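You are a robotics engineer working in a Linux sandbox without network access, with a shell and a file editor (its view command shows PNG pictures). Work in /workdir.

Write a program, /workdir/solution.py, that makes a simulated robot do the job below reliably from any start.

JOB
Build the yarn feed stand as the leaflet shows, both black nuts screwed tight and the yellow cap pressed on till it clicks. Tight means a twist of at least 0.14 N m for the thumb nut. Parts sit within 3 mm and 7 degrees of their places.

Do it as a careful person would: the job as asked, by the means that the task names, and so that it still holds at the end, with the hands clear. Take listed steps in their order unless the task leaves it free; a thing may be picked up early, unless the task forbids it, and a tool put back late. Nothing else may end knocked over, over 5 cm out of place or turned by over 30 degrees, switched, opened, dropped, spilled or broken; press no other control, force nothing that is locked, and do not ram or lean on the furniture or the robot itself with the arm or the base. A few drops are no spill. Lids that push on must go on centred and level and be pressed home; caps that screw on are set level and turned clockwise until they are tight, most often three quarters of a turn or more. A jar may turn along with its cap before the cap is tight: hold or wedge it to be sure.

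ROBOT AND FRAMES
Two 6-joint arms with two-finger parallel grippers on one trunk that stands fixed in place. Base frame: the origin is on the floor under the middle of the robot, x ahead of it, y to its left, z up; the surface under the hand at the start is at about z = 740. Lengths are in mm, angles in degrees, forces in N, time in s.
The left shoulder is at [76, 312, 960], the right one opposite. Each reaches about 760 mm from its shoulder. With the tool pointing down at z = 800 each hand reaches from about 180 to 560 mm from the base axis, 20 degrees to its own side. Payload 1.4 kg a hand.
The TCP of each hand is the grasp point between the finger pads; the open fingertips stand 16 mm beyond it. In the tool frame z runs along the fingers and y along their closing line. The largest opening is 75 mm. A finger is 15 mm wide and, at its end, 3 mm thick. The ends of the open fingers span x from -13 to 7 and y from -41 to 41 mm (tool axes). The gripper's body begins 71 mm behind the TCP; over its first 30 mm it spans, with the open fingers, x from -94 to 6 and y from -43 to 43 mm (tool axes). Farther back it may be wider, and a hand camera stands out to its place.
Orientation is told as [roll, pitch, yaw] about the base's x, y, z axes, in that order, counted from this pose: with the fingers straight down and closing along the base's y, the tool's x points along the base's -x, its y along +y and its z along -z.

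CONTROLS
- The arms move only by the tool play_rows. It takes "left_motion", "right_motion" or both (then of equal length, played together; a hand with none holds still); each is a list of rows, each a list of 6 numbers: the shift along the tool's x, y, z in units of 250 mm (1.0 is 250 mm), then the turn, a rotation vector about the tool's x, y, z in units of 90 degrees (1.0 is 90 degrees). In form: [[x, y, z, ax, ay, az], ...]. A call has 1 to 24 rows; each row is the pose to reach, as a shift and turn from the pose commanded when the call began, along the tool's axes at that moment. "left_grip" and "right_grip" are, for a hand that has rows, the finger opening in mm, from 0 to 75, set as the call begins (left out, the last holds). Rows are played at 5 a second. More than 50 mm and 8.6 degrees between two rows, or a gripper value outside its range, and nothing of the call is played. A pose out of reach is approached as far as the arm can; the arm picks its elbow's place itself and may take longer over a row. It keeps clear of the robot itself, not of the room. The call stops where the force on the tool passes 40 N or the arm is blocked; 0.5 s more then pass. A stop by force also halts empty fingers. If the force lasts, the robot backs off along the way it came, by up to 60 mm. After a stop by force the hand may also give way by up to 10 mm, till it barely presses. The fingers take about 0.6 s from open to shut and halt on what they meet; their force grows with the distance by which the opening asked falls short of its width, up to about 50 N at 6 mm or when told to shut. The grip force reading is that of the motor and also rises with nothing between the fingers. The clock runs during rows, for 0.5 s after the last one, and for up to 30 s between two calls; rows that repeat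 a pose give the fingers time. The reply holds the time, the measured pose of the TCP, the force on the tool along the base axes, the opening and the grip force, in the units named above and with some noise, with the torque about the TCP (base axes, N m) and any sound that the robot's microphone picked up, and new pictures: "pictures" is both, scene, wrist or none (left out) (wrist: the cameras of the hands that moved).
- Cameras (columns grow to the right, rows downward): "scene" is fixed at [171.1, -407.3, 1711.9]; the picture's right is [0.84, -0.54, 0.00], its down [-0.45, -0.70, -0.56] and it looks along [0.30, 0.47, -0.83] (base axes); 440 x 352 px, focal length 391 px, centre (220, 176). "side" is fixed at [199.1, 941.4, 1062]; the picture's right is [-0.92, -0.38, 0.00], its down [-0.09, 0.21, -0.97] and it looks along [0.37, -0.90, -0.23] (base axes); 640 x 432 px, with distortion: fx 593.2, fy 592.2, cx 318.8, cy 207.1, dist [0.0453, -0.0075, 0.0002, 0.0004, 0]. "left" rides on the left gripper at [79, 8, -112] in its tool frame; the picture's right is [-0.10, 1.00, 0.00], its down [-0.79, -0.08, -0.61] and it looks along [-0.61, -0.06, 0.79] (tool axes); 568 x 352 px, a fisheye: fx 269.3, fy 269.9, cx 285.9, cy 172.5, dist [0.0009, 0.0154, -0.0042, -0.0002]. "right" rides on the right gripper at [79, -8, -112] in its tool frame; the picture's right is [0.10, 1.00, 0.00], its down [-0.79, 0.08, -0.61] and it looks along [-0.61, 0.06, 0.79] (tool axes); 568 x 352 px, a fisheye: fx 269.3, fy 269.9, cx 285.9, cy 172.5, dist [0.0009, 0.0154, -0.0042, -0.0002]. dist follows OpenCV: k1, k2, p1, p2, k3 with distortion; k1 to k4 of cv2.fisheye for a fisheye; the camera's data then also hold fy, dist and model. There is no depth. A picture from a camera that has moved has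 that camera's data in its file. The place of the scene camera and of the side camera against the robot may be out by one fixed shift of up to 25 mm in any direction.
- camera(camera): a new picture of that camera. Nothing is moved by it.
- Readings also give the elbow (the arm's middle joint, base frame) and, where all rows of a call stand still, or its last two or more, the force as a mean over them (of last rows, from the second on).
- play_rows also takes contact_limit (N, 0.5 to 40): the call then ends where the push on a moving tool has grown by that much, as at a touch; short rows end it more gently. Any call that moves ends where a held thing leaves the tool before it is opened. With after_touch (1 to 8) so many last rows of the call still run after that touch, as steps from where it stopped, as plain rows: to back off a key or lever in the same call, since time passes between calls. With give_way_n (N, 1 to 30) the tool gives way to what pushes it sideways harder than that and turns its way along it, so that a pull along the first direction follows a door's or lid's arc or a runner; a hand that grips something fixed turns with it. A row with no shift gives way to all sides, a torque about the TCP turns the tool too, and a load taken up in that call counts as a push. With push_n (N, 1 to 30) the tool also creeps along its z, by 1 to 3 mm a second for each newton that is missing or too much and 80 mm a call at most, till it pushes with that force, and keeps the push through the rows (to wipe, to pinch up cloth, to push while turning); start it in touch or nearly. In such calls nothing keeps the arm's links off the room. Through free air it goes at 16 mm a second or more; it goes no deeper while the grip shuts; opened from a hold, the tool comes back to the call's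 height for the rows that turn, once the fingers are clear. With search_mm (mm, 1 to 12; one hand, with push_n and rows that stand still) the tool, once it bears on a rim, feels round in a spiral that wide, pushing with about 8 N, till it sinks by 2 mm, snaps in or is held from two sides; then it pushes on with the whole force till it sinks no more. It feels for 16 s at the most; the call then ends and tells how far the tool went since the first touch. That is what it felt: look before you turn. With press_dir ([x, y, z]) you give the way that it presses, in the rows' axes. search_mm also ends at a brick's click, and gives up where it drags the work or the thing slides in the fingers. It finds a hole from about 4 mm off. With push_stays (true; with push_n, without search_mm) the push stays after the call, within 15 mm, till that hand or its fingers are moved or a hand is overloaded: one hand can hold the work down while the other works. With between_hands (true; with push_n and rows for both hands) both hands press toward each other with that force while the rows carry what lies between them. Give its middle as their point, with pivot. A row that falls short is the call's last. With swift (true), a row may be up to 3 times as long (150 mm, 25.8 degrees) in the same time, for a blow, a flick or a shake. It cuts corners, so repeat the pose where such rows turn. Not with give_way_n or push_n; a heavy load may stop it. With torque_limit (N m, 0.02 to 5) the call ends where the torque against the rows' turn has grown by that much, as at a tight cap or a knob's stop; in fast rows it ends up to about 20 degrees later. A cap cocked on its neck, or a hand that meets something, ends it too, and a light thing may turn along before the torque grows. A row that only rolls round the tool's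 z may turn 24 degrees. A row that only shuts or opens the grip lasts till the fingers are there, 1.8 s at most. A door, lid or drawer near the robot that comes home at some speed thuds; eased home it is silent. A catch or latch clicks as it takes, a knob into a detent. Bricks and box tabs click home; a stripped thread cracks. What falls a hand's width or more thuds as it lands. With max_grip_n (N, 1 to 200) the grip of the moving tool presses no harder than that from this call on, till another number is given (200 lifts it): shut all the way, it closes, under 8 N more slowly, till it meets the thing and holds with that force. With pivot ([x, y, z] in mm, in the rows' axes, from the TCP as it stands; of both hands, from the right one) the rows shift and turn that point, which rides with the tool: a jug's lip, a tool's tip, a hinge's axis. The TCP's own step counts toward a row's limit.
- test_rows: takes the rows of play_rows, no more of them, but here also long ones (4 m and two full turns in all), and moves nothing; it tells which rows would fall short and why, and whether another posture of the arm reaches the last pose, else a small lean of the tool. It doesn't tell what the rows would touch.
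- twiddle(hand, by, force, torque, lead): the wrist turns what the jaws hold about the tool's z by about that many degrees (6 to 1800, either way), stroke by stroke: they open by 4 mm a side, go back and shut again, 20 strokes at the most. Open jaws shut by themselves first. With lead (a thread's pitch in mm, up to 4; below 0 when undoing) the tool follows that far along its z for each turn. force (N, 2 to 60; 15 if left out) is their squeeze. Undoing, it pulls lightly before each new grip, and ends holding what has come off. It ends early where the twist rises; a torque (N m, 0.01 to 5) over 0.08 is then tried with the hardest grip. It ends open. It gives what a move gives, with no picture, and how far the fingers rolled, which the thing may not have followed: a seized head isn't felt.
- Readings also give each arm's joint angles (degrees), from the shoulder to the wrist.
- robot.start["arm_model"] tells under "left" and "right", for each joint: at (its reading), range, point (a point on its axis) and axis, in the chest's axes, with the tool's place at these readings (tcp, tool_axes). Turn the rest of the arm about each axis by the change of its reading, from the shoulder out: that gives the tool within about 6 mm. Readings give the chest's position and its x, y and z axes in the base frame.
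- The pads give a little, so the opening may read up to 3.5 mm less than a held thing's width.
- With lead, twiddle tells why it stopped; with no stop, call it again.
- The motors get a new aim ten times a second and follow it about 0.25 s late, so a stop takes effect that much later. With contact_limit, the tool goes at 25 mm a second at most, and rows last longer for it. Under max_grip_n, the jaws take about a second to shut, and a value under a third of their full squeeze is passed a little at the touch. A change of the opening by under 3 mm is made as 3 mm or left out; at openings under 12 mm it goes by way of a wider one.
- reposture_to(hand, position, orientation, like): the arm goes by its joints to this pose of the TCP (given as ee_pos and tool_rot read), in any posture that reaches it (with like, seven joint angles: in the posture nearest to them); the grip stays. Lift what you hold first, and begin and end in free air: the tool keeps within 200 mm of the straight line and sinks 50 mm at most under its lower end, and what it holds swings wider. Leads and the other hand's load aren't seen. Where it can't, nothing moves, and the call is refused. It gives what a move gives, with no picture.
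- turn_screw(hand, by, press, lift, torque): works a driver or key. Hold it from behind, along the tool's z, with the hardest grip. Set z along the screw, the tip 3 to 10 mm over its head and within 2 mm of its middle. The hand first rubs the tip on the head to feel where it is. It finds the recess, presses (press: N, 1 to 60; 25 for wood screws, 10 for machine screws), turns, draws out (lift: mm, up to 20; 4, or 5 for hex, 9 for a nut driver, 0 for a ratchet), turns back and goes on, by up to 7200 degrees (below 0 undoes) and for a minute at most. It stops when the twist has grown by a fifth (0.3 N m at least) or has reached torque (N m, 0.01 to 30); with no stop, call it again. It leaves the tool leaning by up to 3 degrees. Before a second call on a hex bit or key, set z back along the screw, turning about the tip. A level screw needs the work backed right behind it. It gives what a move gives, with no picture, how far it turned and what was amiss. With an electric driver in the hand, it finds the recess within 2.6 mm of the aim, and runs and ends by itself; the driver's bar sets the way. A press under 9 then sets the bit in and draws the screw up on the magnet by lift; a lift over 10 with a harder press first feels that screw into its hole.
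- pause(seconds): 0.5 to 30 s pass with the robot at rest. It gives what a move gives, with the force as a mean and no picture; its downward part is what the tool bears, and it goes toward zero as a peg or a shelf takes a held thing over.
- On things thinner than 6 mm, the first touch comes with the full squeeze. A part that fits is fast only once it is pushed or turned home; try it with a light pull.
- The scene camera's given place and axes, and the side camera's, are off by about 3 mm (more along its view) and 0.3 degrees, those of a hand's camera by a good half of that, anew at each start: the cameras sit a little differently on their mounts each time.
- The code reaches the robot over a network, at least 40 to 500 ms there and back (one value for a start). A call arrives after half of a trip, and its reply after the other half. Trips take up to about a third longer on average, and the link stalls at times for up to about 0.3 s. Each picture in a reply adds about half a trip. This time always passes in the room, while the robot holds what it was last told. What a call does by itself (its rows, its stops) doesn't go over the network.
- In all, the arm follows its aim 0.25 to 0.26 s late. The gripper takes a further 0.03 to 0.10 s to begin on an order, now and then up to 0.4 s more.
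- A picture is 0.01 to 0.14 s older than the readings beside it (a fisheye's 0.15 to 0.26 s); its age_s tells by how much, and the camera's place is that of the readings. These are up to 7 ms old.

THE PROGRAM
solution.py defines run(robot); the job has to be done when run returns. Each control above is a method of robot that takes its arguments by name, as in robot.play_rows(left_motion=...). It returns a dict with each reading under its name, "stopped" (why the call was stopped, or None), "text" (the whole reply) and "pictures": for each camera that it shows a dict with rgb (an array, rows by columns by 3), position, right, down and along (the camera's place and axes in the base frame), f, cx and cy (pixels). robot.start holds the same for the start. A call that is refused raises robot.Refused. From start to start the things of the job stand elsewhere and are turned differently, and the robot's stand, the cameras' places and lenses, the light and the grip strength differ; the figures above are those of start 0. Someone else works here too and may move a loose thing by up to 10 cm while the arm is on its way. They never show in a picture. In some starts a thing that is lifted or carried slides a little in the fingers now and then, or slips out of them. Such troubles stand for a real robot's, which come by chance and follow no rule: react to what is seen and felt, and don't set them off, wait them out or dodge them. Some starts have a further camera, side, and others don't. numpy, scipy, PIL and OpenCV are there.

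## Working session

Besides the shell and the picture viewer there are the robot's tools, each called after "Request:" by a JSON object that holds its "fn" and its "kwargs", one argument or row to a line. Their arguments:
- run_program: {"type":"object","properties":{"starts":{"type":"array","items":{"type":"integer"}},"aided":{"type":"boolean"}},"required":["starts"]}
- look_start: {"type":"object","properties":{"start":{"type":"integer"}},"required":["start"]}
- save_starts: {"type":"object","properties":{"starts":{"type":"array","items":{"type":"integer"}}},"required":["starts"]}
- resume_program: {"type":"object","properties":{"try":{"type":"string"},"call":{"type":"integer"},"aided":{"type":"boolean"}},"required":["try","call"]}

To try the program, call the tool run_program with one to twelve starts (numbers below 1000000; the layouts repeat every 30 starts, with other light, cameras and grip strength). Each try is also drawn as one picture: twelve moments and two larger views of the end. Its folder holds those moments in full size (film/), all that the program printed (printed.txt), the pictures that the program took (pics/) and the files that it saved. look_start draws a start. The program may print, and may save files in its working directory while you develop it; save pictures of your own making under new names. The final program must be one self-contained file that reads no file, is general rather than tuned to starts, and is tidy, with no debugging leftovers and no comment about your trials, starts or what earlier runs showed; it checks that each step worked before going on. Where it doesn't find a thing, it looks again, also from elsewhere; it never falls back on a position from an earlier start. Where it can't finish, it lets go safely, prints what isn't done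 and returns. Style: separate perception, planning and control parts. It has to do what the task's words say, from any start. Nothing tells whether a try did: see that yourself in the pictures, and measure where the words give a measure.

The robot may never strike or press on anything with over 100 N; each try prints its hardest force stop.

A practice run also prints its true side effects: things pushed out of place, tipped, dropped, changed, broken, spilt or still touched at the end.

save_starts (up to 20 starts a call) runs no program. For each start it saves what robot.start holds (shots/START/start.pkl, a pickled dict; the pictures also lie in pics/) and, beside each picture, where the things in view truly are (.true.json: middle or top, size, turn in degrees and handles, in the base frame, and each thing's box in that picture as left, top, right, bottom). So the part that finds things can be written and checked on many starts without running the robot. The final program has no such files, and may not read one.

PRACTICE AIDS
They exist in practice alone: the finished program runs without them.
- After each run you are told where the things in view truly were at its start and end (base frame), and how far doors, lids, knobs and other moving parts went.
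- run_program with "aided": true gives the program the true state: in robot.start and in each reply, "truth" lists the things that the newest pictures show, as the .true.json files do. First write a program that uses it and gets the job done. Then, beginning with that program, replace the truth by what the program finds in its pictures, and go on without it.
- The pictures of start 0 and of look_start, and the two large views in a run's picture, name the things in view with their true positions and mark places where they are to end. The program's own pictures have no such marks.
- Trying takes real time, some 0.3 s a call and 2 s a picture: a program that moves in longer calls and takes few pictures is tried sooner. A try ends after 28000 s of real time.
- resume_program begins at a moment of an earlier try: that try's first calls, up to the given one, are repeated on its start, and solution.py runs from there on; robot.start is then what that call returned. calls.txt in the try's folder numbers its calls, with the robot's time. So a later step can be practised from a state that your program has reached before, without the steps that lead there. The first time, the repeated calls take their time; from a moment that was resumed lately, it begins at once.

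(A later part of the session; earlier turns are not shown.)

```bash
cd /workdir && sed -n 315,373p src/c_perception.py; cat src/d_planning.py
```

```text
    def __init__(self, view, shape, frame, cov, others):
        self.view, self.shape, self.frame, self.others = view, shape, frame, others
        self.prior, self.cov = frame, cov
        self.edge_share = self.colour_share = self.contrast = self.surprise = 0.0
        self.render()

    def first_hits(self, points):
        """For the rays to points of the shape: their lengths, where they end, and on which solid."""
        points = apply(self.frame, points)
        lengths = np.linalg.norm(points, axis=1)
        rays = points / lengths[:, None]
        own = [(invert(self.frame), solid) for solid in self.shape.solids]
        depths = np.array([solid.hit(back[:3, 3], rays @ back[:3, :3].T) for back, solid in own + self.others])
        depths = np.vstack([np.full(len(rays), 1e6), depths])
        return lengths, depths.min(0), depths.argmin(0) - 1

    def render(self):
        """Picks the samples of edges and of colour that the view should show."""
        shape, view = self.shape, self.view
        edges = shape.edges(invert(self.frame)[:3, 3])
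        points = np.vstack([edges[:, :3], shape.inside, shape.around])
        role = np.repeat([0, 1, 2], [len(edges), len(shape.inside), len(shape.around)])
        lengths, depths, hits = self.first_hits(points)
        shown = view.shows(view.project(apply(self.frame, points)))
        alike = np.array([solid.colour == shape.colour for solid in shape.solids]
                         + [solid.colour == shape.colour for _, solid in self.others] + [False])[hits]
        own = (hits >= 0) & (hits < len(shape.solids))
        self.edges = edges[(shown & (depths > lengths - 0.4))[role == 0]]
        self.inside = points[shown & (role == 1) & own & alike]
        self.around = points[shown & (role == 2) & ~own & ~alike & (depths > lengths)]
        self.exposure = (shown & own)[role == 1].mean()
        self.length = self.outline()[2].sum()

    def outline(self):
        """The edge samples' pixels, normals and lengths in the picture."""
        pixels = self.view.project(apply(self.frame, self.edges[:, :3]))
        along = (self.view.project(apply(self.frame, self.edges[:, :3] + 0.01 * self.edges[:, 3:])) - pixels) * 100
        lengths = np.linalg.norm(along, axis=1) + 1e-9
        return pixels, along[:, ::-1] * [1, -1] / lengths[:, None], np.minimum(lengths, 4)

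    def flow(self, points):
        """The points' pixels, and how these move with each number of a twist of the shape."""
        nudges = np.vstack([np.zeros(6), np.eye(6) * 1e-4])
        pixels = self.view.project(apply(self.frame @ twist(nudges), points))
        return pixels[0], (pixels[1:] - pixels[0]) * 1e4

    def blur(self, cov):
        """By how many pixels the edges are uncertain."""
        flow = self.flow(self.edges[:, :3])[1]
        return np.sqrt(np.einsum("ink,ij,jnk->n", flow, cov, flow).mean())

    def visible(self):
        return self.length > 25 and len(self.edges) >= 12

    def search(self):
        """Narrows down the pose by drawing from its uncertainty and keeping the best draws."""
        cov, precision = self.cov, np.linalg.inv(self.cov + spread(0.3, 0.2 * DEG))
        for _ in range(7):
            if not self.visible() or (blur := self.blur(cov)) < 1.0:


# ======================================================================================
# Planning
# ======================================================================================

class Trouble(Exception):
    """A step has not gone as planned."""


class BadGrip(Trouble):
    """A part has to be put down and taken anew."""


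def tilted(tilt):
    """The tool's turn with its fingers pointing down and, by the tilt, outward along x."""
    return rotation(np.multiply.outer(tilt, [0, -1, 0])) @ TOOL_DOWN


def pad_grip(tilt, height, pad=(1, 0, 9)):
    """The tool's pose in a thing's frame with the given point of the pads on its axis at that height."""
    return pose(tilted(tilt), height * UP - tilted(tilt) @ pad)


def low_grip(tilt, lift=0.0):
    """The tool's pose in a flat thing's frame with the fingertips level with its underside."""
    grip = pad_grip(tilt, 0)
    return shift(z=lift - apply(grip, FINGERTIP)[2]) @ grip


def flat_grip(along, heading, upper):
    """The tool's pose in the bar's frame, lying level with one finger over the bar and one under it."""
    turn = rotation(heading * UP) @ rotation([upper * np.pi / 2, 0, 0]) @ tilted(np.pi / 2)
    return pose(turn, [along, 0, SHAPES["guide bar"].height / 2] - turn @ [-1, 0, 4])


class Handling:
    """How a kind of part is held: its grips, its width, the squeeze, and whether the tips go down to the ground."""

    def __init__(self, grips, width, squeeze, grounded=False, opening=None):
        self.grips, self.width, self.squeeze, self.grounded = np.array(grips), width, squeeze, grounded
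        self.opening = opening or min(75.0, width + (16 if width < 36 else 30))


def handling_of(thing):
    if thing.kind == "mast":
        return Handling([pad_grip(tilt * DEG, 128, (-6, 0, -4)) for tilt in range(30, 81, 5)], 18, 60)
    if thing.kind.endswith("cone"):
        return Handling([pad_grip(tilt * DEG, 66, (-3, 0, 0)) for tilt in range(20, 81, 5)], 42, 22)
    if thing.kind == "guide bar":
        grips = [upright([along, 0, 0], askew * DEG) @ low_grip(tilt * DEG) for along, askew, tilt
                 in product((-40, -18, 18, 40), (0, -12, 12, -24, 24, -36, 36), range(-20, 46, 8))]
        return Handling(grips, 23.8, 60, True, 54)
    lift = 3.0 if thing.kind == "cap" else 0.0
    return Handling([low_grip(tilt * DEG, lift) for tilt in range(0, 51, 5)], 2 * thing.shape.radius, 25, not lift)


def makeshifts(thing):
    """Further ways to hold a thing, good enough for moving it to a better spot."""
    return [CONE_BY_CORE] if thing.kind.endswith("cone") else []


CONE_BY_CORE = Handling([low_grip(tilt * DEG, 82.5) for tilt in range(30, 81, 2)], 22, 30, opening=44)
BAR_BY_FACES = Handling([flat_grip(along, side * (90 + heading) * DEG, upper) for along, side, heading, upper
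                         in product((-58, -36, 36, 58), (-1, 1), range(-40, 41, 20), (-1, 1))], 12.9, 60, opening=40)


def askew(grip, shape):
    """By how much the fingers turn a thing with flat sides as they shut on it."""
    return wrap(np.arctan2(-grip[..., 0, 1], grip[..., 1, 1]), shape.period) if shape.period else 0.0


def gripper(tool, opening):
    """Centres and radii of the balls that fill a gripper at this pose."""
    return apply(tool, GRIPPER_BALLS[:, :3] + np.outer(GRIPPER_BALLS[:, 4], [0, opening / 2, 0])), GRIPPER_BALLS[:, 3]


def gap(balls, others):
    """The gap between each of some sets of balls and one other set."""
    (centres, radii), (theirs, their_radii) = balls, others
    return ((cdist(centres.reshape(-1, 3), theirs) - their_radii).min(1).reshape(centres.shape[:-1]) - radii).min(-1)


class Place:
    """Where a part goes: on an upright axis of its carrier, entering at one height and resting at another."""

    def __init__(self, name, side, carrier, at, mouth, rest, tip=None):
        self.name, self.side, self.carrier, self.at = name, side, carrier, at
        self.mouth, self.rest, self.tip = mouth, rest, tip or mouth

    def frame(self, height):
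        return self.carrier.pose @ shift(*self.at, height)

    def offset(self, thing):
        """The thing's foot, seen from where it is to rest."""
        return (invert(self.frame(self.rest)) @ thing.pose)[:3, 3]

    def height(self, thing):
        return self.rest + self.offset(thing)[2]


class Spot(Place):
    """A bare place on the table, given by the pose in which a thing can rest there."""

    def __init__(self, resting):
        super().__init__("table", None, None, None, 0.0, 0.0)
        self.resting = resting

    def frame(self, height):
        return shift(z=height) @ self.resting


def bare_spots(world, thing, posture):
    """Spots for a thing on the part of the table that the job takes up; roomy and near ones come first."""
    yaws = np.arange(0, thing.shape.period or 1, 30 * DEG)
    frames = np.array([upright([x, y, TABLE_Z], yaw) @ posture
                       for x, y, yaw in product(range(350, 651, 50), range(-400, 401, 50), yaws)])
    room, way = world.room_round(thing, frames), np.linalg.norm((frames - thing.pose)[:, :2, 3], axis=1)
    return [Spot(frames[i]) for i in np.argsort(way / 5 - np.minimum(room, 110)) if room[i] > 35]


class Planner:
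    """Finds joint angles and routes for one arm."""

    EASY = np.radians([[-80, -20, 35, -78, 20, -100], [80, 90, 150, 78, 160, 100]])  # joint ranges for detours

    def __init__(self, world, side):
        self.world, self.hand, self.chain = world, world.hands[side], world.hands[side].chain
        self.other = next(hand for hand in world.hands.values() if hand is not self.hand)
        self.outward = 1 if side == "left" else -1

    def bearing(self, place):
        """The direction from the arm's foot to a place."""
        offset = np.asarray(place)[..., :2] - self.chain.points[0, :2]
        return np.arctan2(offset[..., 1], offset[..., 0])

    def solve(self, tools, near=None, slack=0.0, reserve=1.0):
        """Joint readings at which the tool truly is at these poses, and which of them are well in reach."""
        if near is None:
            near = np.zeros(tools.shape[:-2] + (6,)) + np.radians([0, 50, 65, 35, 90, 0])
            near[..., 0] = self.bearing(tools[..., :3, 3]) * self.chain.axes[0, 2]
        joints, miss = self.chain.solve(tools, near, lambda q: self.hand.tool_at(q, slack))
        room = np.minimum(joints - self.chain.limits[0], self.chain.limits[1] - joints).min(-1)
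        return joints, (miss < 0.5) & (room > reserve * 6 * DEG) & (joints[..., 2] > reserve * 22 * DEG)

    def balls(self, hand, joints, opening):
        """Centres and radii of the balls that fill an arm and what it holds."""
        local, radii = gripper(np.eye(4), opening)
        if thing := self.world.held(hand):
            corners = np.vstack([solid.corners for solid in thing.shape.solids] + [thing.shape.inside[:40]])
            local = np.vstack([local, apply(invert(hand.pose) @ thing.pose, corners)])
            radii = np.pad(radii, (0, len(corners)))
        points = hand.chain.skeleton(hand.links(joints, 0.0))[0]
        forearm = points[..., 2:3, :] + np.linspace(0, 1, 6)[:, None] * (points[..., 3:4, :] - points[..., 2:3, :])
        return np.concatenate([apply(hand.tool_at(joints), local), forearm], -2), np.r_[radii, [42] * 6]

    def clearance(self, joints, opening=None, working=False):
        """For each posture, the gap to the nearest thing, the table and (less a margin) the other arm.

        At work the other arm will make way, and the fingertips and the held thing may touch what they work on.
        A stretched arm follows its aim badly, so its gripper's body keeps farther from loose things.
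        """
        centres, radii = self.balls(self.hand, joints, self.hand.opening if opening is None else opening)
        tips, load = working & (radii < 3.6), working & (radii == 0)
        berth = (radii > 15) * np.interp(joints[:, 2:3], [35 * DEG, 55 * DEG], [22, 0])
        gaps = np.minimum(centres[..., 2] - TABLE_Z + 100 * tips, TRUNK.distance(centres))
        for thing in self.world.standing():
            frame, ground = thing.pose, thing.kind in FIXTURES or (bool(thing.place) and thing.shape.height < 20)
            near = np.linalg.norm(centres - apply(frame, thing.shape.centre), axis=-1) < thing.shape.size + radii + 60
            near &= ~(tips if ground else load)
            if near.any():
                points = apply(invert(frame), centres[near])
                distances = np.min([solid.distance(points) for solid in thing.shape.solids], axis=0)
                gaps[near] = np.minimum(gaps[near], distances - thing.loose() * berth[near])
        gaps = (gaps - radii).min(-1)
        if not working:
            theirs, their_radii = self.balls(self.other, self.other.joints, self.other.opening)
            gaps = np.minimum(gaps, gap((centres, 1.5 * radii), (theirs, 1.5 * their_radii)) - 8)
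        return gaps

    def cost(self, tools, opening):
        """For each tool pose a cost that is low where the arm has room and is at ease."""
        joints, reached = self.solve(tools)
        cost = np.full(reached.shape, np.inf)
        if reached.any():
            q = joints[reached]
            gaps = self.clearance(q, opening, working=True)
            cost[reached] = (np.where(gaps < 0.5, np.inf, 3 * np.maximum(0, 1 - gaps / 10) ** 2)
                             + (q[:, 5] / (80 * DEG)) ** 2 + ((q[:, 4] - 90 * DEG) / (40 * DEG)) ** 2
                             + np.maximum(0, (55 * DEG - q[:, 2]) / (20 * DEG)) ** 2
                             + np.maximum(0, (np.abs(q[:, 3]) - 72 * DEG) / (8 * DEG)) ** 2)
        return cost

    def turned(self, shape, frame):
        """The frame at each yaw at which the shape looks the same; round shapes get yaws that suit the arm."""
        if shape.period:
            return frame @ upright([0, 0, 0], np.arange(0, 2 * np.pi - 0.1, shape.period))
        return frame @ upright([0, 0, 0], self.bearing(frame[:3, 3]) - yaw_of(frame) + np.arange(-50, 51, 10) * DEG)

    def holding_cost(self, frames, grips, rise, opening):
        """For each grip and frame, the cost of holding a thing there and so much higher."""
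        tools = np.array([[shift(z=height) @ frames @ grip for height in (0, rise)] for grip in grips])
        return self.cost(tools, opening).max(1)

    def placing_cost(self, frames, grips, place, opening):
        return self.holding_cost(frames, grips, place.tip - place.rest + 5, opening)

    def grasp(self, thing, handling, place=None):
        """The best grip for taking the thing and for putting it in its place, and that grip's cost."""
        here, grips = self.turned(thing.shape, thing.pose), handling.grips
        taking = self.holding_cost(here, grips, 30, handling.opening)
        cost = (taking.min(1) + (np.arccos(-grips[:, 2, 2]) / (70 * DEG)) ** 2
                + (askew(grips, thing.shape) / (20 * DEG)) ** 2 + (apply(grips, FINGERTIP)[:, 0] / 70) ** 2)
        if place:
            there = self.turned(thing.shape, place.frame(place.rest))
            cost += self.placing_cost(there, grips, place, handling.opening).min(1)
        best = cost.argmin()
        return invert(thing.pose) @ here[taking[best].argmin()] @ grips[best], cost[best]

    def facing(self, thing, handling, place):
        """The held thing's best yaw at its place, as a turn from the carrier's axes."""
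        grip, rest = invert(thing.pose) @ self.hand.pose, place.frame(place.rest)
        there = self.turned(thing.shape, rest)
        if not thing.shape.period:
            there = there @ upright([0, 0, 0], np.pi / 2 - np.arctan2(grip[1, 1], grip[0, 1]))
        costs = self.placing_cost(there, [grip], place, handling.opening)[0]
        if not np.isfinite(costs.min()):
            raise BadGrip(f"the {thing.kind} cannot be brought to its place with this grip")
        return invert(rest) @ there[costs.argmin()]

    def stroke(self, axis, grips, opening):
        """The grip that can turn a thing farthest about the z of a frame, and the yaws at the stroke's ends."""
        strokes = []
        for grip in grips:
            middle = self.bearing(axis[:3, 3]) - yaw_of(axis) + np.pi / 2 - np.arctan2(grip[1, 1], grip[0, 1])
            yaws = middle + np.arange(-100, 101, 10) * DEG
            frames = axis @ upright([0, 0, 0], yaws)
            clear = self.holding_cost(frames, [grip], 8, opening)[0] < 3.0
            for reserve, worth in ((2.0, 1.0), (1.0, 0.3)):
                easy = clear & self.solve(frames @ grip, reserve=reserve)[1]
                strokes += [(worth * (after - first), grip, yaws[after - 1], yaws[first])
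                            for first, after in np.flatnonzero(np.diff(np.r_[False, easy, False])).reshape(-1, 2)
                            if after - first > 3]
        if not strokes:
            raise BadGrip("there is no room to turn the nut")
        return max(strokes, key=lambda stroke: stroke[0])[1:]

    def meeting(self, giver, thing, handling, place):
        """Where the other arm should hold the thing for this one to take it over, and this one's grip."""
        held, grips = invert(thing.pose) @ giver.hand.pose, handling.grips
        there = self.turned(thing.shape, place.frame(place.rest))
        room = np.array([gap(gripper(grip, 64), gripper(held, 44)) for grip in grips])
        placing = (self.placing_cost(there, grips, place, handling.opening).min(1) + (grips[:, 0, 3] / 70) ** 2
                   + np.where(room < 12, np.inf, np.maximum(0, 1 - room / 25)))
        spots = product((300, 360, 420), (-60, 20, 100, 180), TABLE_Z + np.array([110, 160, 210]), range(0, 360, 20))
        frames = np.array([upright(spot[:3], spot[3] * DEG) for spot in spots])
        giving = giver.cost(frames @ held, giver.hand.opening)
        giving[np.isfinite(giving)] += 5 * np.maximum(0, 1 - self.world.room_round(thing, frames[np.isfinite(giving)]) / 60)
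        frames, giving = frames[giving < 5], giving[giving < 5]
        grips, placing = grips[np.argsort(placing)[:12]], np.sort(placing)[:12]
        tools = np.array([[frames @ grip @ shift(z=-back) for back in (0, 55)] for grip in grips])
        cost = self.cost(tools, 75).max(1) + giving + 2 * placing[:, None]
        for i, k in zip(*np.unravel_index(np.argsort(cost, axis=None)[:300], cost.shape)):
            if np.isfinite(cost[i, k]):
                mine = self.balls(self.hand, self.solve(tools[i, :, k])[0], 64)
                centres, radii = self.balls(giver.hand, giver.solve(frames[k] @ held)[0], 44)
                if gap(mine, (centres[radii > 0], radii[radii > 0])).min() > 12:
                    return frames[k], grips[i]
        raise BadGrip(f"the hands cannot pass on the {thing.kind} with this grip")

    def detour(self, ends):
        """Random corners: backing off from the start, swinging round, and coming forward to the goal."""
        rises, backs = (np.outer(RANDOM.uniform(0, 120, 2), UP) for _ in range(2))
        clear, reached = self.solve(upright(rises) @ self.hand.tool_at(ends) @ upright(-backs), ends, reserve=0.4)
        first, last = np.where(reached[:, None], clear, ends)
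        between = RANDOM.dirichlet([2, 2, 1]) @ [first, last, self.home()] + RANDOM.normal(0, 10 * DEG, 6)
        return np.array([first, np.clip(between, *self.EASY), last])

    def spare_room(self, corners):
        """By how much a path has more room than it needs; it needs less where its ends are near things."""
        path = np.vstack([corners[0], self.steps(corners, 12, 4 * DEG)])
        gaps = self.clearance(path)
        way = np.r_[0, np.linalg.norm(np.diff(self.chain.forward(path)[:, :3, 3], axis=0), axis=1)].cumsum()
        return (gaps - np.minimum(28, np.minimum(gaps[0] + 0.2 * way, gaps[-1] + 0.2 * (way[-1] - way)) - 1)).min()

    def route(self, goal):
        """Corners of a clear path through joint space: straight, or lifted, or else found by trial."""
        ends, lifts = np.array([self.hand.joints, goal]), np.radians(np.outer([0, 4, 8, 13, 20, 28], [0, -1, 0, 0, 0, 0]))
        plain = [ends + lift for lift in lifts] + [np.insert(ends + lift, 1, self.home(), 0) for lift in lifts[1:]]
        most, best = -np.inf, None
        for attempt in range(300):
            if attempt < len(plain):
                corners = plain[attempt]
            elif attempt < 40 or attempt % 2:
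                corners = self.detour(ends)
            else:
                corners, k = best.copy(), RANDOM.integers(len(best))
                corners[k] = np.clip(corners[k] + RANDOM.normal(0, 5 * DEG, 6), *self.EASY)
            spare = self.spare_room([ends[0], *corners, goal])
            if spare > most:
                most, best = spare, corners
            if most >= -max(0, attempt - 10) / 15:
                return [*best, goal]
        raise Trouble(f"there is no clear route for the {self.hand.side} arm")

    def steps(self, corners, length, angle, least=0):
        """Joint angles along the corners, so dense that the tool moves and turns no more than given."""
        corners = np.array(corners)
        tools = self.chain.forward(np.linspace(corners[:-1], corners[1:], 7))
        moves = untwist(invert(tools[:-1]) @ tools[1:])
        counts = 6 * np.maximum(np.linalg.norm(moves[..., :3], axis=-1) / length,
                                np.linalg.norm(moves[..., 3:], axis=-1) / angle).max(0)
        path = [np.linspace(start, end, max(least, int(np.ceil(count))) + 1)[1:]
                for (start, end), count in zip(pairwise(corners), counts)]
        return np.vstack(path) if sum(map(len, path)) else corners[-1:]

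    def home(self):
        """A folded posture, high and to the arm's own side."""
        return np.radians([0, 5, 100, 70, 90, 0])

    def viewpoint(self, target, across=None, distance=200.0, height=50.0):
        """A posture whose camera has a free, near view of the target, if asked across another line of sight."""
        joints = np.radians(RANDOM.uniform([-35, -5, 40, -30, 55, -35], [35, 75, 135, 80, 125, 35], (12000, 6)))
        joints[:, 0] += self.bearing(target) * self.chain.axes[0, 2]
        tools = self.hand.tool_at(joints)
        cameras = tools @ self.hand.mounting
        sight, local = target - cameras[:, :3, 3], apply(invert(cameras), target)
        length = np.linalg.norm(sight, axis=1)
        sideways, downward = np.arctan2(local[:, 0], local[:, 2]), np.arctan2(local[:, 1], local[:, 2])
        dip = np.arcsin(-sight[:, 2] / length)
        cost = np.abs(length - distance) / 100 + ((dip - (30 if across is not None else 50) * DEG) / (20 * DEG)) ** 2
        if across is not None:
            cost += 2 * (sight[:, :2] @ across[:2] / np.linalg.norm(sight[:, :2], axis=1) / np.linalg.norm(across[:2])) ** 2
        clear = (np.abs(sideways) < 40 * DEG) & (downward > -26 * DEG) & (downward < np.abs(sideways) * 0.7 - 17 * DEG)
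        clear &= (tools[:, 2, 3] > TABLE_Z + height) & (tools[:, 0, 3] < LEAFLET_X)
        joints, eyes, cost = joints[clear], cameras[clear, :3, 3], cost[clear]
        screens = self.world.solids([thing for thing in self.world.things if thing.held_by()]) + self.other.solids()
        for point in (target, target - 20 * UP):
            rays = (eyes - point) / np.linalg.norm(eyes - point, axis=1, keepdims=True)
            depths = np.array([solid.hit(apply(invert(frame), point), rays @ frame[:3, :3]) for frame, solid in screens])
            cost += 1.5 * (np.abs(depths - 130) < 105).any(0)
        best = np.argsort(cost)[:250]
        return joints[best[np.argmin(cost[best] + 5 * np.maximum(0, 1 - self.clearance(joints[best]) / 45))]]
```

```bash
cd /workdir && cat src/e_control.py; sed -n 1,260p src/f_job.py
```

```text
# ======================================================================================
# Control
# ======================================================================================

class Arm:
    """Moves one arm by joint angles. Each joint trails its aim by its friction, which is allowed for."""

    ROW_UNITS = np.repeat([250.0, np.pi / 2], 3)
    LAG = np.radians([0.35, 1.3, 0.75, 0.8, 0.65, 0.55])
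    STIFFNESS = np.array([80.0, 80.0, 80.0, 10.0, 10.0, 10.0])  # N m per radian
    SHOULDER = np.eye(6)[1]

    def __init__(self, rig, side):
        self.rig, self.side = rig, side
        self.hand, self.plan = rig.world.hands[side], Planner(rig.world, side)
        self.chain = self.hand.chain
        self.command, self.aim = read_tool(rig.robot.start, side), self.chain.rest
        self.read(rig.robot.start)
        # Every fine move ends with the joints running in these senses, their aims so far ahead.
        self.senses = np.array([self.plan.outward, 1, -1, -1, self.plan.outward, 1])
        self.lead = self.senses * self.LAG

    def read(self, reply):
        self.joint_angles = reply[self.side + "_joint angles"]
        self.measured = read_tool(reply, self.side)
        joints = self.chain.solve(self.measured, np.radians(self.joint_angles)[Chain.JOINTS])[0]
        self.hand.moved(joints, self.aim, reply[self.side + "_gripper_width"])
        self.force = np.array(reply.get(self.side + "_mean force", reply[self.side + "_ft_force"]))
        self.torque = np.array(reply[self.side + "_wrist_torque"])

    def play(self, aims, opening=None, **options):
        """Plays one row for each of the joint aims, or more where one would be too long."""
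        if opening is not None:
            options[self.side + "_grip"] = float(np.clip(opening, 0, 75))
        scale = 3 if options.get("swift") else 1
        aims = self.plan.steps([self.aim, *aims], 46 * scale, 8 * DEG * scale, least=1)
        for first in range(0, len(aims), 24):
            part = aims[first:first + 24]
            tools = self.chain.forward(part)
            options[self.side + "_motion"] = (untwist(invert(self.command) @ tools) / self.ROW_UNITS).tolist()
            reply = self.rig.play_rows(**options)
            self.command, self.aim = tools[-1], part[-1]
            self.rig.read(reply)
            short = "out of reach" in reply["text"]
            if short or reply["stopped"]:
                for arm in self.rig.arms.values():
                    arm.regain()
                return reply["stopped"] or "a pose was out of reach"
        return None

    def regain(self):
        """After a call that has ended early the commanded pose is unknown, so it is set to the measured one."""
        self.command, self.aim = self.measured, self.hand.joints
        turn = Rotation.from_matrix(self.measured[:3, :3] @ TOOL_DOWN).as_euler("xyz", degrees=True)
        with suppress(self.rig.robot.Refused):
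            self.rig.read(self.rig.robot.reposture_to(hand=self.side, position=self.measured[:3, 3].tolist(),
                                                      orientation=turn.tolist(), like=list(self.joint_angles)))

    def check(self, stopped):
        if stopped:
            raise Trouble(f"the {self.side} arm did not finish a move: {stopped}")

    def follow(self, corners, pace=35.0, rest=2, **options):
        """Runs the aim through the corners at so many mm a row."""
        path = list(self.plan.steps([self.aim, *corners], pace, min(pace / 5, 7) * DEG))
        self.check(self.play(path + path[-1:] * rest, **options))

    def leading(self, start, end):
        """The aim that takes the joints from the start to the end against their friction."""
        return end + self.LAG * np.clip((end - start) / (0.4 * DEG), -1, 1)

    def travel(self, goal, **options):
        legs = [(a, b) for a, b in pairwise([self.hand.joints] + self.plan.route(goal)) if np.abs(b - a).max() > 1e-6]
        self.follow([self.leading(a, b) for a, b in legs] or [self.aim], **options)

    def grip(self, opening, **options):
        self.play([self.aim] * 2, opening, **options)

    def run_in(self, goal, point=(0, 0, 0)):
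        """A turn of every joint, each in its usual sense, that brings a point of the tool straight down."""
        slope = self.chain.jacobian(goal, point)[:3] * self.senses * DEG * np.array([[2.0], [2.0], [0.25]])
        usual = [0.7, 3.2, 1.0, 1.0, 1.3, 1.2]
        fit = lsq_linear(np.vstack([slope, np.eye(6)]), np.r_[0, 0, -6, usual], (0.6, 5))
        return fit.x * self.senses * DEG

    def settle(self, goal, point=(0, 0, 0), learn=True, **options):
        """Backs off upward and runs in to the goal, always alike, so that the joints trail alike."""
        back, end = goal - self.run_in(goal, point) - self.senses * self.LAG, goal + self.lead
        path = list(self.plan.steps([self.aim, back], 22, 4 * DEG)) + [back] * 2
        path += list(np.linspace(back, end, 7)[1:]) + [end] * 2 + [goal + self.lead / 3] * 2
        self.check(self.play(path, **options))
        if learn and np.abs(goal - self.hand.joints).max() < 1.5 * DEG:
            change = self.lead + 0.3 * (goal - self.hand.joints) - self.senses * self.LAG
            self.lead = self.senses * self.LAG + np.clip(change, -0.6 * DEG, 0.6 * DEG)

    def ease(self, **options):
        """Takes the strain off the arm where it stands."""
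        self.follow([self.hand.joints], pace=15, **options)

    def reach(self, tool):
        """The readings at which a fine move leaves the tool truly at this pose."""
        joints, reached = self.plan.solve(tool, slack=-np.clip(self.lead, -0.45 * DEG, 0.45 * DEG), reserve=0.4)
        if not reached:
            raise Trouble(f"a pose is out of the {self.side} arm's reach")
        return joints

    def trace(self, tools, rest=2, **options):
        """Plays one row for each of these poses of the tool."""
        joints = [self.hand.joints]
        for tool in tools:
            joints.append(self.plan.solve(tool, joints[-1], self.hand.slack)[0])
        aims = [self.leading(joints[max(0, i - 2)], joints[i]) for i in range(1, len(joints))]
        first = joints[0] + 0.7 * (aims[min(1, len(aims) - 1)] - joints[min(2, len(aims))])
        path = list(self.plan.steps([self.aim, first], 25, 7 * DEG)) + aims
        return self.play(path + path[-1:] * rest, **options)

    def glide(self, tool, pace=10.0, **options):
        """Takes the tool along a straight line to a nearby pose."""
        way = untwist(invert(self.hand.pose) @ tool)
        count = int(max(np.linalg.norm(way[:3]) / pace, np.linalg.norm(way[3:]) / (4 * DEG))) + 1
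        self.check(self.trace(self.hand.pose @ twist(np.outer(np.arange(1, count + 1) / count, way)), **options))

    def orbit(self, axis, grip, start, end, step=12 * DEG, **options):
        """Turns a grip about the z of a frame, from one yaw to another, slowing toward both ends."""
        times = np.linspace(0, 1, int(abs(end - start) / step) + 3)[1:]
        yaws = start + (end - start) * (times - 0.7 * np.sin(2 * np.pi * times) / (2 * np.pi))
        return self.trace(axis @ upright([0, 0, 0], yaws) @ grip, swift=True, **options)

    def steer(self, tool, **options):
        """Glides to a pose and then makes up for what the joints have trailed."""
        self.glide(tool, **options)
        for _ in range(2):
            if np.linalg.norm((tool - self.hand.pose)[:3, 3]) > 3:
                joints, goal = self.hand.joints, self.plan.solve(tool, self.hand.joints, self.hand.slack)[0]
                aims = np.array([self.aim + goal - joints, self.leading(joints, goal)])
                self.follow([np.where(goal > joints, aims.max(0), aims.min(0))], pace=10)

    def rise(self, height):
        self.steer(shift(z=height) @ self.hand.pose, pace=7.0)

    def back_off(self, length):
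        self.glide(self.hand.pose @ shift(z=-length))

    def swing(self, point):
        """How a point of the base frame that rides with the tool moves as the shoulder alone turns downward."""
        return self.chain.jacobian(self.hand.joints, apply(invert(self.hand.pose), point))[:3, 1]

    def dip(self, angle):
        """Turns the shoulder alone; the other joints' friction keeps them where they are."""
        self.follow([self.hand.joints + (angle + self.LAG) * self.SHOULDER], pace=3.0)

    def bearing_down(self, point, force):
        """The aim with which a point of the base frame, riding with the tool, presses with this force."""
        slope = self.chain.jacobian(self.hand.joints, apply(invert(self.hand.pose), point))[:3] / 1000
        return self.hand.joints + self.LAG * self.SHOULDER + np.asarray(force) @ slope / self.STIFFNESS

    def rub(self, point, towards, press, widest):
        """Bears down lightly at a point while a growing force to the side goes round, to feel for a way in."""
        turns = np.arange(21) * 2 * np.pi / 7 + RANDOM.uniform(0, 2 * np.pi)
        sizes = np.linspace(0.4, 1, len(turns)) * widest
        forces = np.c_[sizes * np.cos(turns), sizes * np.sin(turns), np.full(len(turns), -press)]
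        joints = self.hand.joints
        centring = self.plan.solve(shift(*(towards - point)[:2]) @ self.hand.pose, joints, self.hand.slack)[0] - joints
        aims = list(self.bearing_down(point, np.vstack([forces, [[0, 0, -press]], [[0, 0, -0.5]] * 2])) + centring)
        self.check(self.play(aims, swift=True))


class Rig:
    """The robot with both arms and the picture of the world that its readings and cameras feed."""

    def __init__(self, robot):
        self.robot, self.world = robot, World(robot.start)
        self.arms = {side: Arm(self, side) for side in self.world.hands}
        self.clicks = 0

    def other(self, arm):
        return next(other for other in self.arms.values() if other is not arm)

    def play_rows(self, **arguments):
        try:
            return self.robot.play_rows(**arguments)
        except self.robot.Refused as refusal:
            raise Trouble(f"a move was refused: {refusal}") from refusal

    def read(self, reply):
        for arm in self.arms.values():
            arm.read(reply)
        self.clicks += any(sound in reply.get("heard", "") for sound in ("click", "snap"))

    def views(self, *arms):
        """Pictures from these hands, taken once they are at rest."""
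        reply = self.play_rows(pictures="wrist", **{arm.side + "_motion": [[0.0] * 6] * 2 for arm in arms})
        self.read(reply)
        return [View(reply["pictures"][arm.side], arm.hand) for arm in arms]

    def look(self, *arms):
        """Updates the world. Gives True for things seen, False for those that should have been."""
        return self.world.survey(self.views(*arms))


# ======================================================================================
# Job
# ======================================================================================

def note(*words):
    pass


class Job:
    """The leaflet's steps. Each is tried several times, and looked at before the next begins."""

    RESISTING, TIGHT = 0.15, 0.28  # N m as read; the wrist's own friction makes up to 0.1 of it

    def __init__(self, robot):
        self.rig = Rig(robot)
        self.world, self.arms = self.rig.world, self.rig.arms
        self.base, self.mast = self.world.one("base"), self.world.one("mast")
        self.steps = self.leaflet()

    def leaflet(self):
        """The steps in their order: the kind of part, the side it is taken from, its place, how it is fitted."""
        def pair(kind, name, spots, mouth, rest, fit):
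            return [(kind, side, Place(f"{side} {name}", side, self.base, spots[side], mouth, rest), fit) for side in spots]

        steps, height = [], COLLAR_TOP + 0.4
        for kind in ("tension disc", "wax ring", "brass weight"):
            steps += pair(kind, "post", POSTS, POST_TOP, height, self.drop_on)
            height += SHAPES[kind].height + 0.3
        steps += pair("thumb nut", "post", POSTS, POST_TOP, SHAFT_TOP, self.screw_on)
        steps += pair("cone seat", "spindle", SPINDLES, SPINDLE_TOP, PLATE_TOP + 0.8, self.drop_on)
        for kind, side, source in (("red cone", "left", "right"), ("blue cone", "right", "left")):
            place = Place(f"{side} spindle", side, self.base, SPINDLES[side], SPINDLE_TOP, PLATE_TOP + 12.5)
            steps.append((kind, source, place, self.drop_on))
        return steps + [
            ("mast", "right", Place("socket", "right", self.base, SOCKET, SOCKET_TOP, PLATE_TOP + 1), self.drop_on),
            ("guide bar", "left", Place("mast", "right", self.mast, (0, 0), TENON_TOP, MAST_SHOULDER, PIN_TOP), self.lay_on),
            ("cap", "right", Place("mast", "right", self.mast, (0, 0), PIN_TOP, TENON_TOP), self.press_on)]

    def build(self):
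        self.survey()
        while self.steps:
            self.carry_out(*self.steps[0])
            self.steps.pop(0)

    def carry_out(self, kind, side, place, fit):
        last = None
        for _ in range(8):
            try:
                if last:
                    self.recover(place, put_down=isinstance(last, BadGrip))
                return fit(self.choose(kind, side, place), place)
            except Trouble as trouble:
                print(f"{kind}: {trouble}")
                last = trouble
        raise Trouble(f"the {kind} could not be fitted")

    def recover(self, place, put_down):
        """Frees the hands after a trouble and takes note of what they have lost."""
        for arm in self.arms.values():
            arm.ease()
            thing = self.world.held(arm.hand)
            if thing and thing.slipped_out():
                arm.grip(handling_of(thing).opening)
                if np.linalg.norm(place.offset(thing)[:2]) < 8 and place.height(thing) < place.tip + 10:
                    self.lodge(thing, place, place.rest)
                else:
                    thing.lose()
            elif thing:
                for _ in range(4):
                    if self.world.room_round(thing, thing.pose) < 12:
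                        arm.rise(22)
            if not self.world.held(arm.hand) and arm.plan.clearance(arm.hand.joints[None])[0] < 15:
                arm.grip(max(arm.hand.opening + 16, 42))
                arm.back_off(45)
        for arm in self.arms.values():
            if put_down and self.world.held(arm.hand):
                self.put_down(arm, self.world.held(arm.hand))

    def leave(self):
        """Stands down what the hands still hold, and takes them clear."""
        if any(thing.held_by() for thing in self.world.things):
            with suppress(Trouble):
                self.recover(self.steps[0][2], put_down=True)
        for arm in self.arms.values():
            with suppress(Trouble):
                self.retire(arm)

    def retire(self, *arms):
        for arm in arms:
            if np.abs(arm.hand.joints - arm.plan.home()).max() > 5 * DEG:
                arm.travel(arm.plan.home())

    # ---------------------------------------------------------------- finding

    def survey(self):
        for yaw, tilt, x, y in ((0, 0, 290, 220), (-20, 8, 410, 120)):
            for arm in self.arms.values():
                side = arm.plan.outward
                tool = upright([x, y * side, TABLE_Z + 220], yaw * side * DEG) @ pose(tilted(tilt * DEG), [0, 0, 0])
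                arm.travel(arm.reach(tool), opening=0)
                self.rig.look(arm)
        self.retire(*self.arms.values())
        self.search(self.world.things)

    def search(self, things):
        """Looks over the table until these things are known, beginning where a missing one was last seen."""
        spots = [np.array([x, y, TABLE_Z]) for x in (330, 500, 670) for y in range(-400, 401, 160)]
        missing = [thing for thing in things if not thing.known]
        last = [np.r_[thing.last_seen[:2], TABLE_Z] for thing in missing if thing.last_seen is not None]
        spots.sort(key=lambda spot: np.linalg.norm(spot - (last + [[500, 0, TABLE_Z]])[0]))
        for spot in last + spots:
            if all(thing.known for thing in missing):
                return
            note("search", [thing.kind for thing in missing if not thing.known], spot)
            arm = self.arms["left" if spot[1] > 0 else "right"]
            self.retire(self.rig.other(arm))
            self.view(arm, spot, distance=300, height=170)
            self.rig.look(arm)

    def choose(self, kind, side, place):
        """The part of this kind that is in hand or at the place, or else the loose one farthest to this side."""
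        for thing in self.world.all(kind):
            if thing.held_by() or thing.place is place:
                return thing
        self.search([self.base, *self.world.all(kind)])
        loose = [thing for thing in self.world.all(kind) if thing.loose()]
        if not (loose and self.base.known):
            raise Trouble(f"no {kind if self.base.known else 'base'} is to be seen")
        return max(loose, key=lambda thing: thing.pose[1, 3] * self.arms[side].plan.outward)

    def view(self, arm, target, **wishes):
        """Turns a hand's camera on the target; empty fingers are shut, to be out of the way."""
        arm.travel(arm.plan.viewpoint(target, **wishes), opening=0)

    def watch(self, arm, target):
        """Brings the other hand's camera to where it sees the target across this hand's line of sight."""
        self.view(self.rig.other(arm), target, across=target - arm.hand.camera[:3, 3])

    def look_at_held(self, arm, thing, carrier=None):
        """Finds out how the thing lies in the fingers now, and against what it is to go on; it may have slid."""
        seen, carrier_seen = False, not carrier
        if carrier:
            carrier.nudged()
        for attempt, share in enumerate((0.1, 0.1, 1.0, 2.0)):
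            if attempt:
                self.watch(arm, thing.pose[:3, 3])
            thing.loosen(thing.play() * share)
            sights = self.rig.look(*self.arms.values())
            seen, carrier_seen = sights.get(thing), carrier_seen or sights.get(carrier)
            note("held", thing.kind, seen, carrier_seen, untwist(invert(arm.hand.pose) @ thing.pose)[:3], arm.hand.opening, round(thing.doubt(carrier or arm.hand), 2))
            if seen and carrier_seen and (not carrier or thing.doubt(carrier) < 1.2):
                return
        if not seen:
            raise BadGrip(f"the {thing.kind} is not to be made out in the fingers")
        if not carrier_seen:
            raise Trouble(f"the {carrier.kind} is not to be made out")

    # ---------------------------------------------------------------- taking

    def taker(self, thing, place=None):
        """An arm, a handling and a grip to take the thing with and to bring it to the place, or None."""
        arms = sorted(self.arms.values(), key=lambda arm: -arm.plan.outward * thing.pose[1, 3])
        for handling, arm in product([handling_of(thing)] + ([] if place and place.carrier else makeshifts(thing)), arms):
            grip, cost = arm.plan.grasp(thing, handling, place)
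            if np.isfinite(cost):
                return arm, handling, grip
        return None

    def fetch(self, thing, place=None):
        """Takes the thing with an arm that can also bring it to its place, and gives that arm."""
        if thing.held_by():
            return self.arms[thing.held_by().side]
        for _ in range(4):
            if found := self.taker(thing, place):
                arm, handling, grip = found
                note("plan", arm.side, thing.kind, round(np.arccos(-grip[2, 2]) / DEG))
                self.retire(self.rig.other(arm))
                self.approach(arm, thing, handling, grip)
                self.take(arm, thing, handling)
                return arm
            if self.taker(thing):
                self.move_aside(thing, lambda: self.taker(thing, place))
            else:
                self.move_aside(self.obstacle(thing), lambda: self.taker(thing))
        raise Trouble(f"the {thing.kind} is out of reach")

    def obstacle(self, wanted):
        """The loose thing without which the wanted one could be taken."""
        loose = [thing for thing in self.world.things if thing.loose() and thing is not wanted]
        for thing in sorted(loose, key=lambda thing: np.linalg.norm((thing.pose - wanted.pose)[:3, 3])):
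            with thing.supposed(shift()):
                if self.taker(wanted):
                    return thing
        raise Trouble(f"the {wanted.kind} is out of reach")

    def move_aside(self, thing, helps):
        """Stands the thing on a spot where that helps with room to spare."""
        def helps_at(frame):
            with thing.supposed(frame):
                return helps()

        for spot in bare_spots(self.world, thing, np.eye(4))[:60]:
            if (all(helps_at(shift(x, y) @ spot.resting) for x, y in product((-25, 25), repeat=2))
                    and self.taker(thing, spot)):
                note("aside", thing.kind, spot.resting[:3, 3])
                return self.set_down(self.fetch(thing, spot), thing, spot)
        raise Trouble(f"there is no better spot for the {thing.kind}")

    def approach(self, arm, thing, handling, grip):
        """Brings the open fingers round the thing."""
        def look(needed):
            before, seen = thing.pose, self.rig.look(arm).get(thing)
            if thing.known and (seen is False or needed and not seen):
                thing.lose()
            if not thing.known or np.linalg.norm((thing.pose - before)[:3, 3]) > 25:
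                raise Trouble(f"the {thing.kind} is not where it was")

        goal = arm.reach(thing.pose @ grip)
        run_ins = np.interp(-(thing.pose @ grip)[2, 2], [0.25, 0.65], [1.3, 2.5])  # a level camera has to be low
        arm.travel(goal - run_ins * arm.run_in(goal), opening=handling.opening)
        look(needed=True)
        for _ in range(4):
            down = arm.swing(apply(thing.pose @ grip, FINGERTIP))
            above = shift(*(down / down[2] * (5 if handling.grounded else 0)))
            arm.settle(arm.reach(above @ thing.pose @ grip))
            look(needed=False)
            miss = (invert(above @ thing.pose @ grip) @ arm.hand.pose)[:3, 3]
            note("take", thing.kind, miss)
            if np.linalg.norm(miss) < (3 if handling.grounded else 2):
                break
        if handling.grounded:
            arm.dip(0.5 * DEG + 8 / -down[2])

    def take(self, arm, thing, handling):
        """Shuts the fingers on the thing and lifts it."""
        hand = arm.hand
        arm.grip(0, max_grip_n=handling.squeeze)
        hand.strained()
        turn = askew(invert(thing.pose) @ hand.pose, thing.shape)
        if abs(turn) > 6 * DEG:
            pivot = shift(*apply(hand.pose, FINGERTIP))
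            thing.put(None, pivot @ upright([0, 0, 0], turn) @ invert(pivot) @ thing.pose, spread((4, 4, 0.5), DEG))
        thing.loosen(spread((2, 2, 0.1), (0.3 * DEG, 0.3 * DEG, 4 * DEG * bool(thing.shape.period))))
        seen = self.rig.look(arm).get(thing)
        note("  shut", seen, hand.opening, (invert(hand.pose) @ thing.pose)[:3, 3])
        if not (thing.known and abs(hand.opening - handling.width + 1) < 4):
            raise Trouble(f"the fingers did not get the {thing.kind}")
        thing.centred_in(hand)
        if handling.grounded:
            hand.touches(FINGERTIP, thing.pose[2, 3])
        thing.pass_to(hand)
        for height in (14, 24) if thing is self.mast else (20,):
            arm.rise(height)
        hand.strained()

    def put_down(self, arm, thing):
        """Stands the held thing on the table, if there is a spot for it with this grip."""
        grip = invert(thing.pose) @ arm.hand.pose
```

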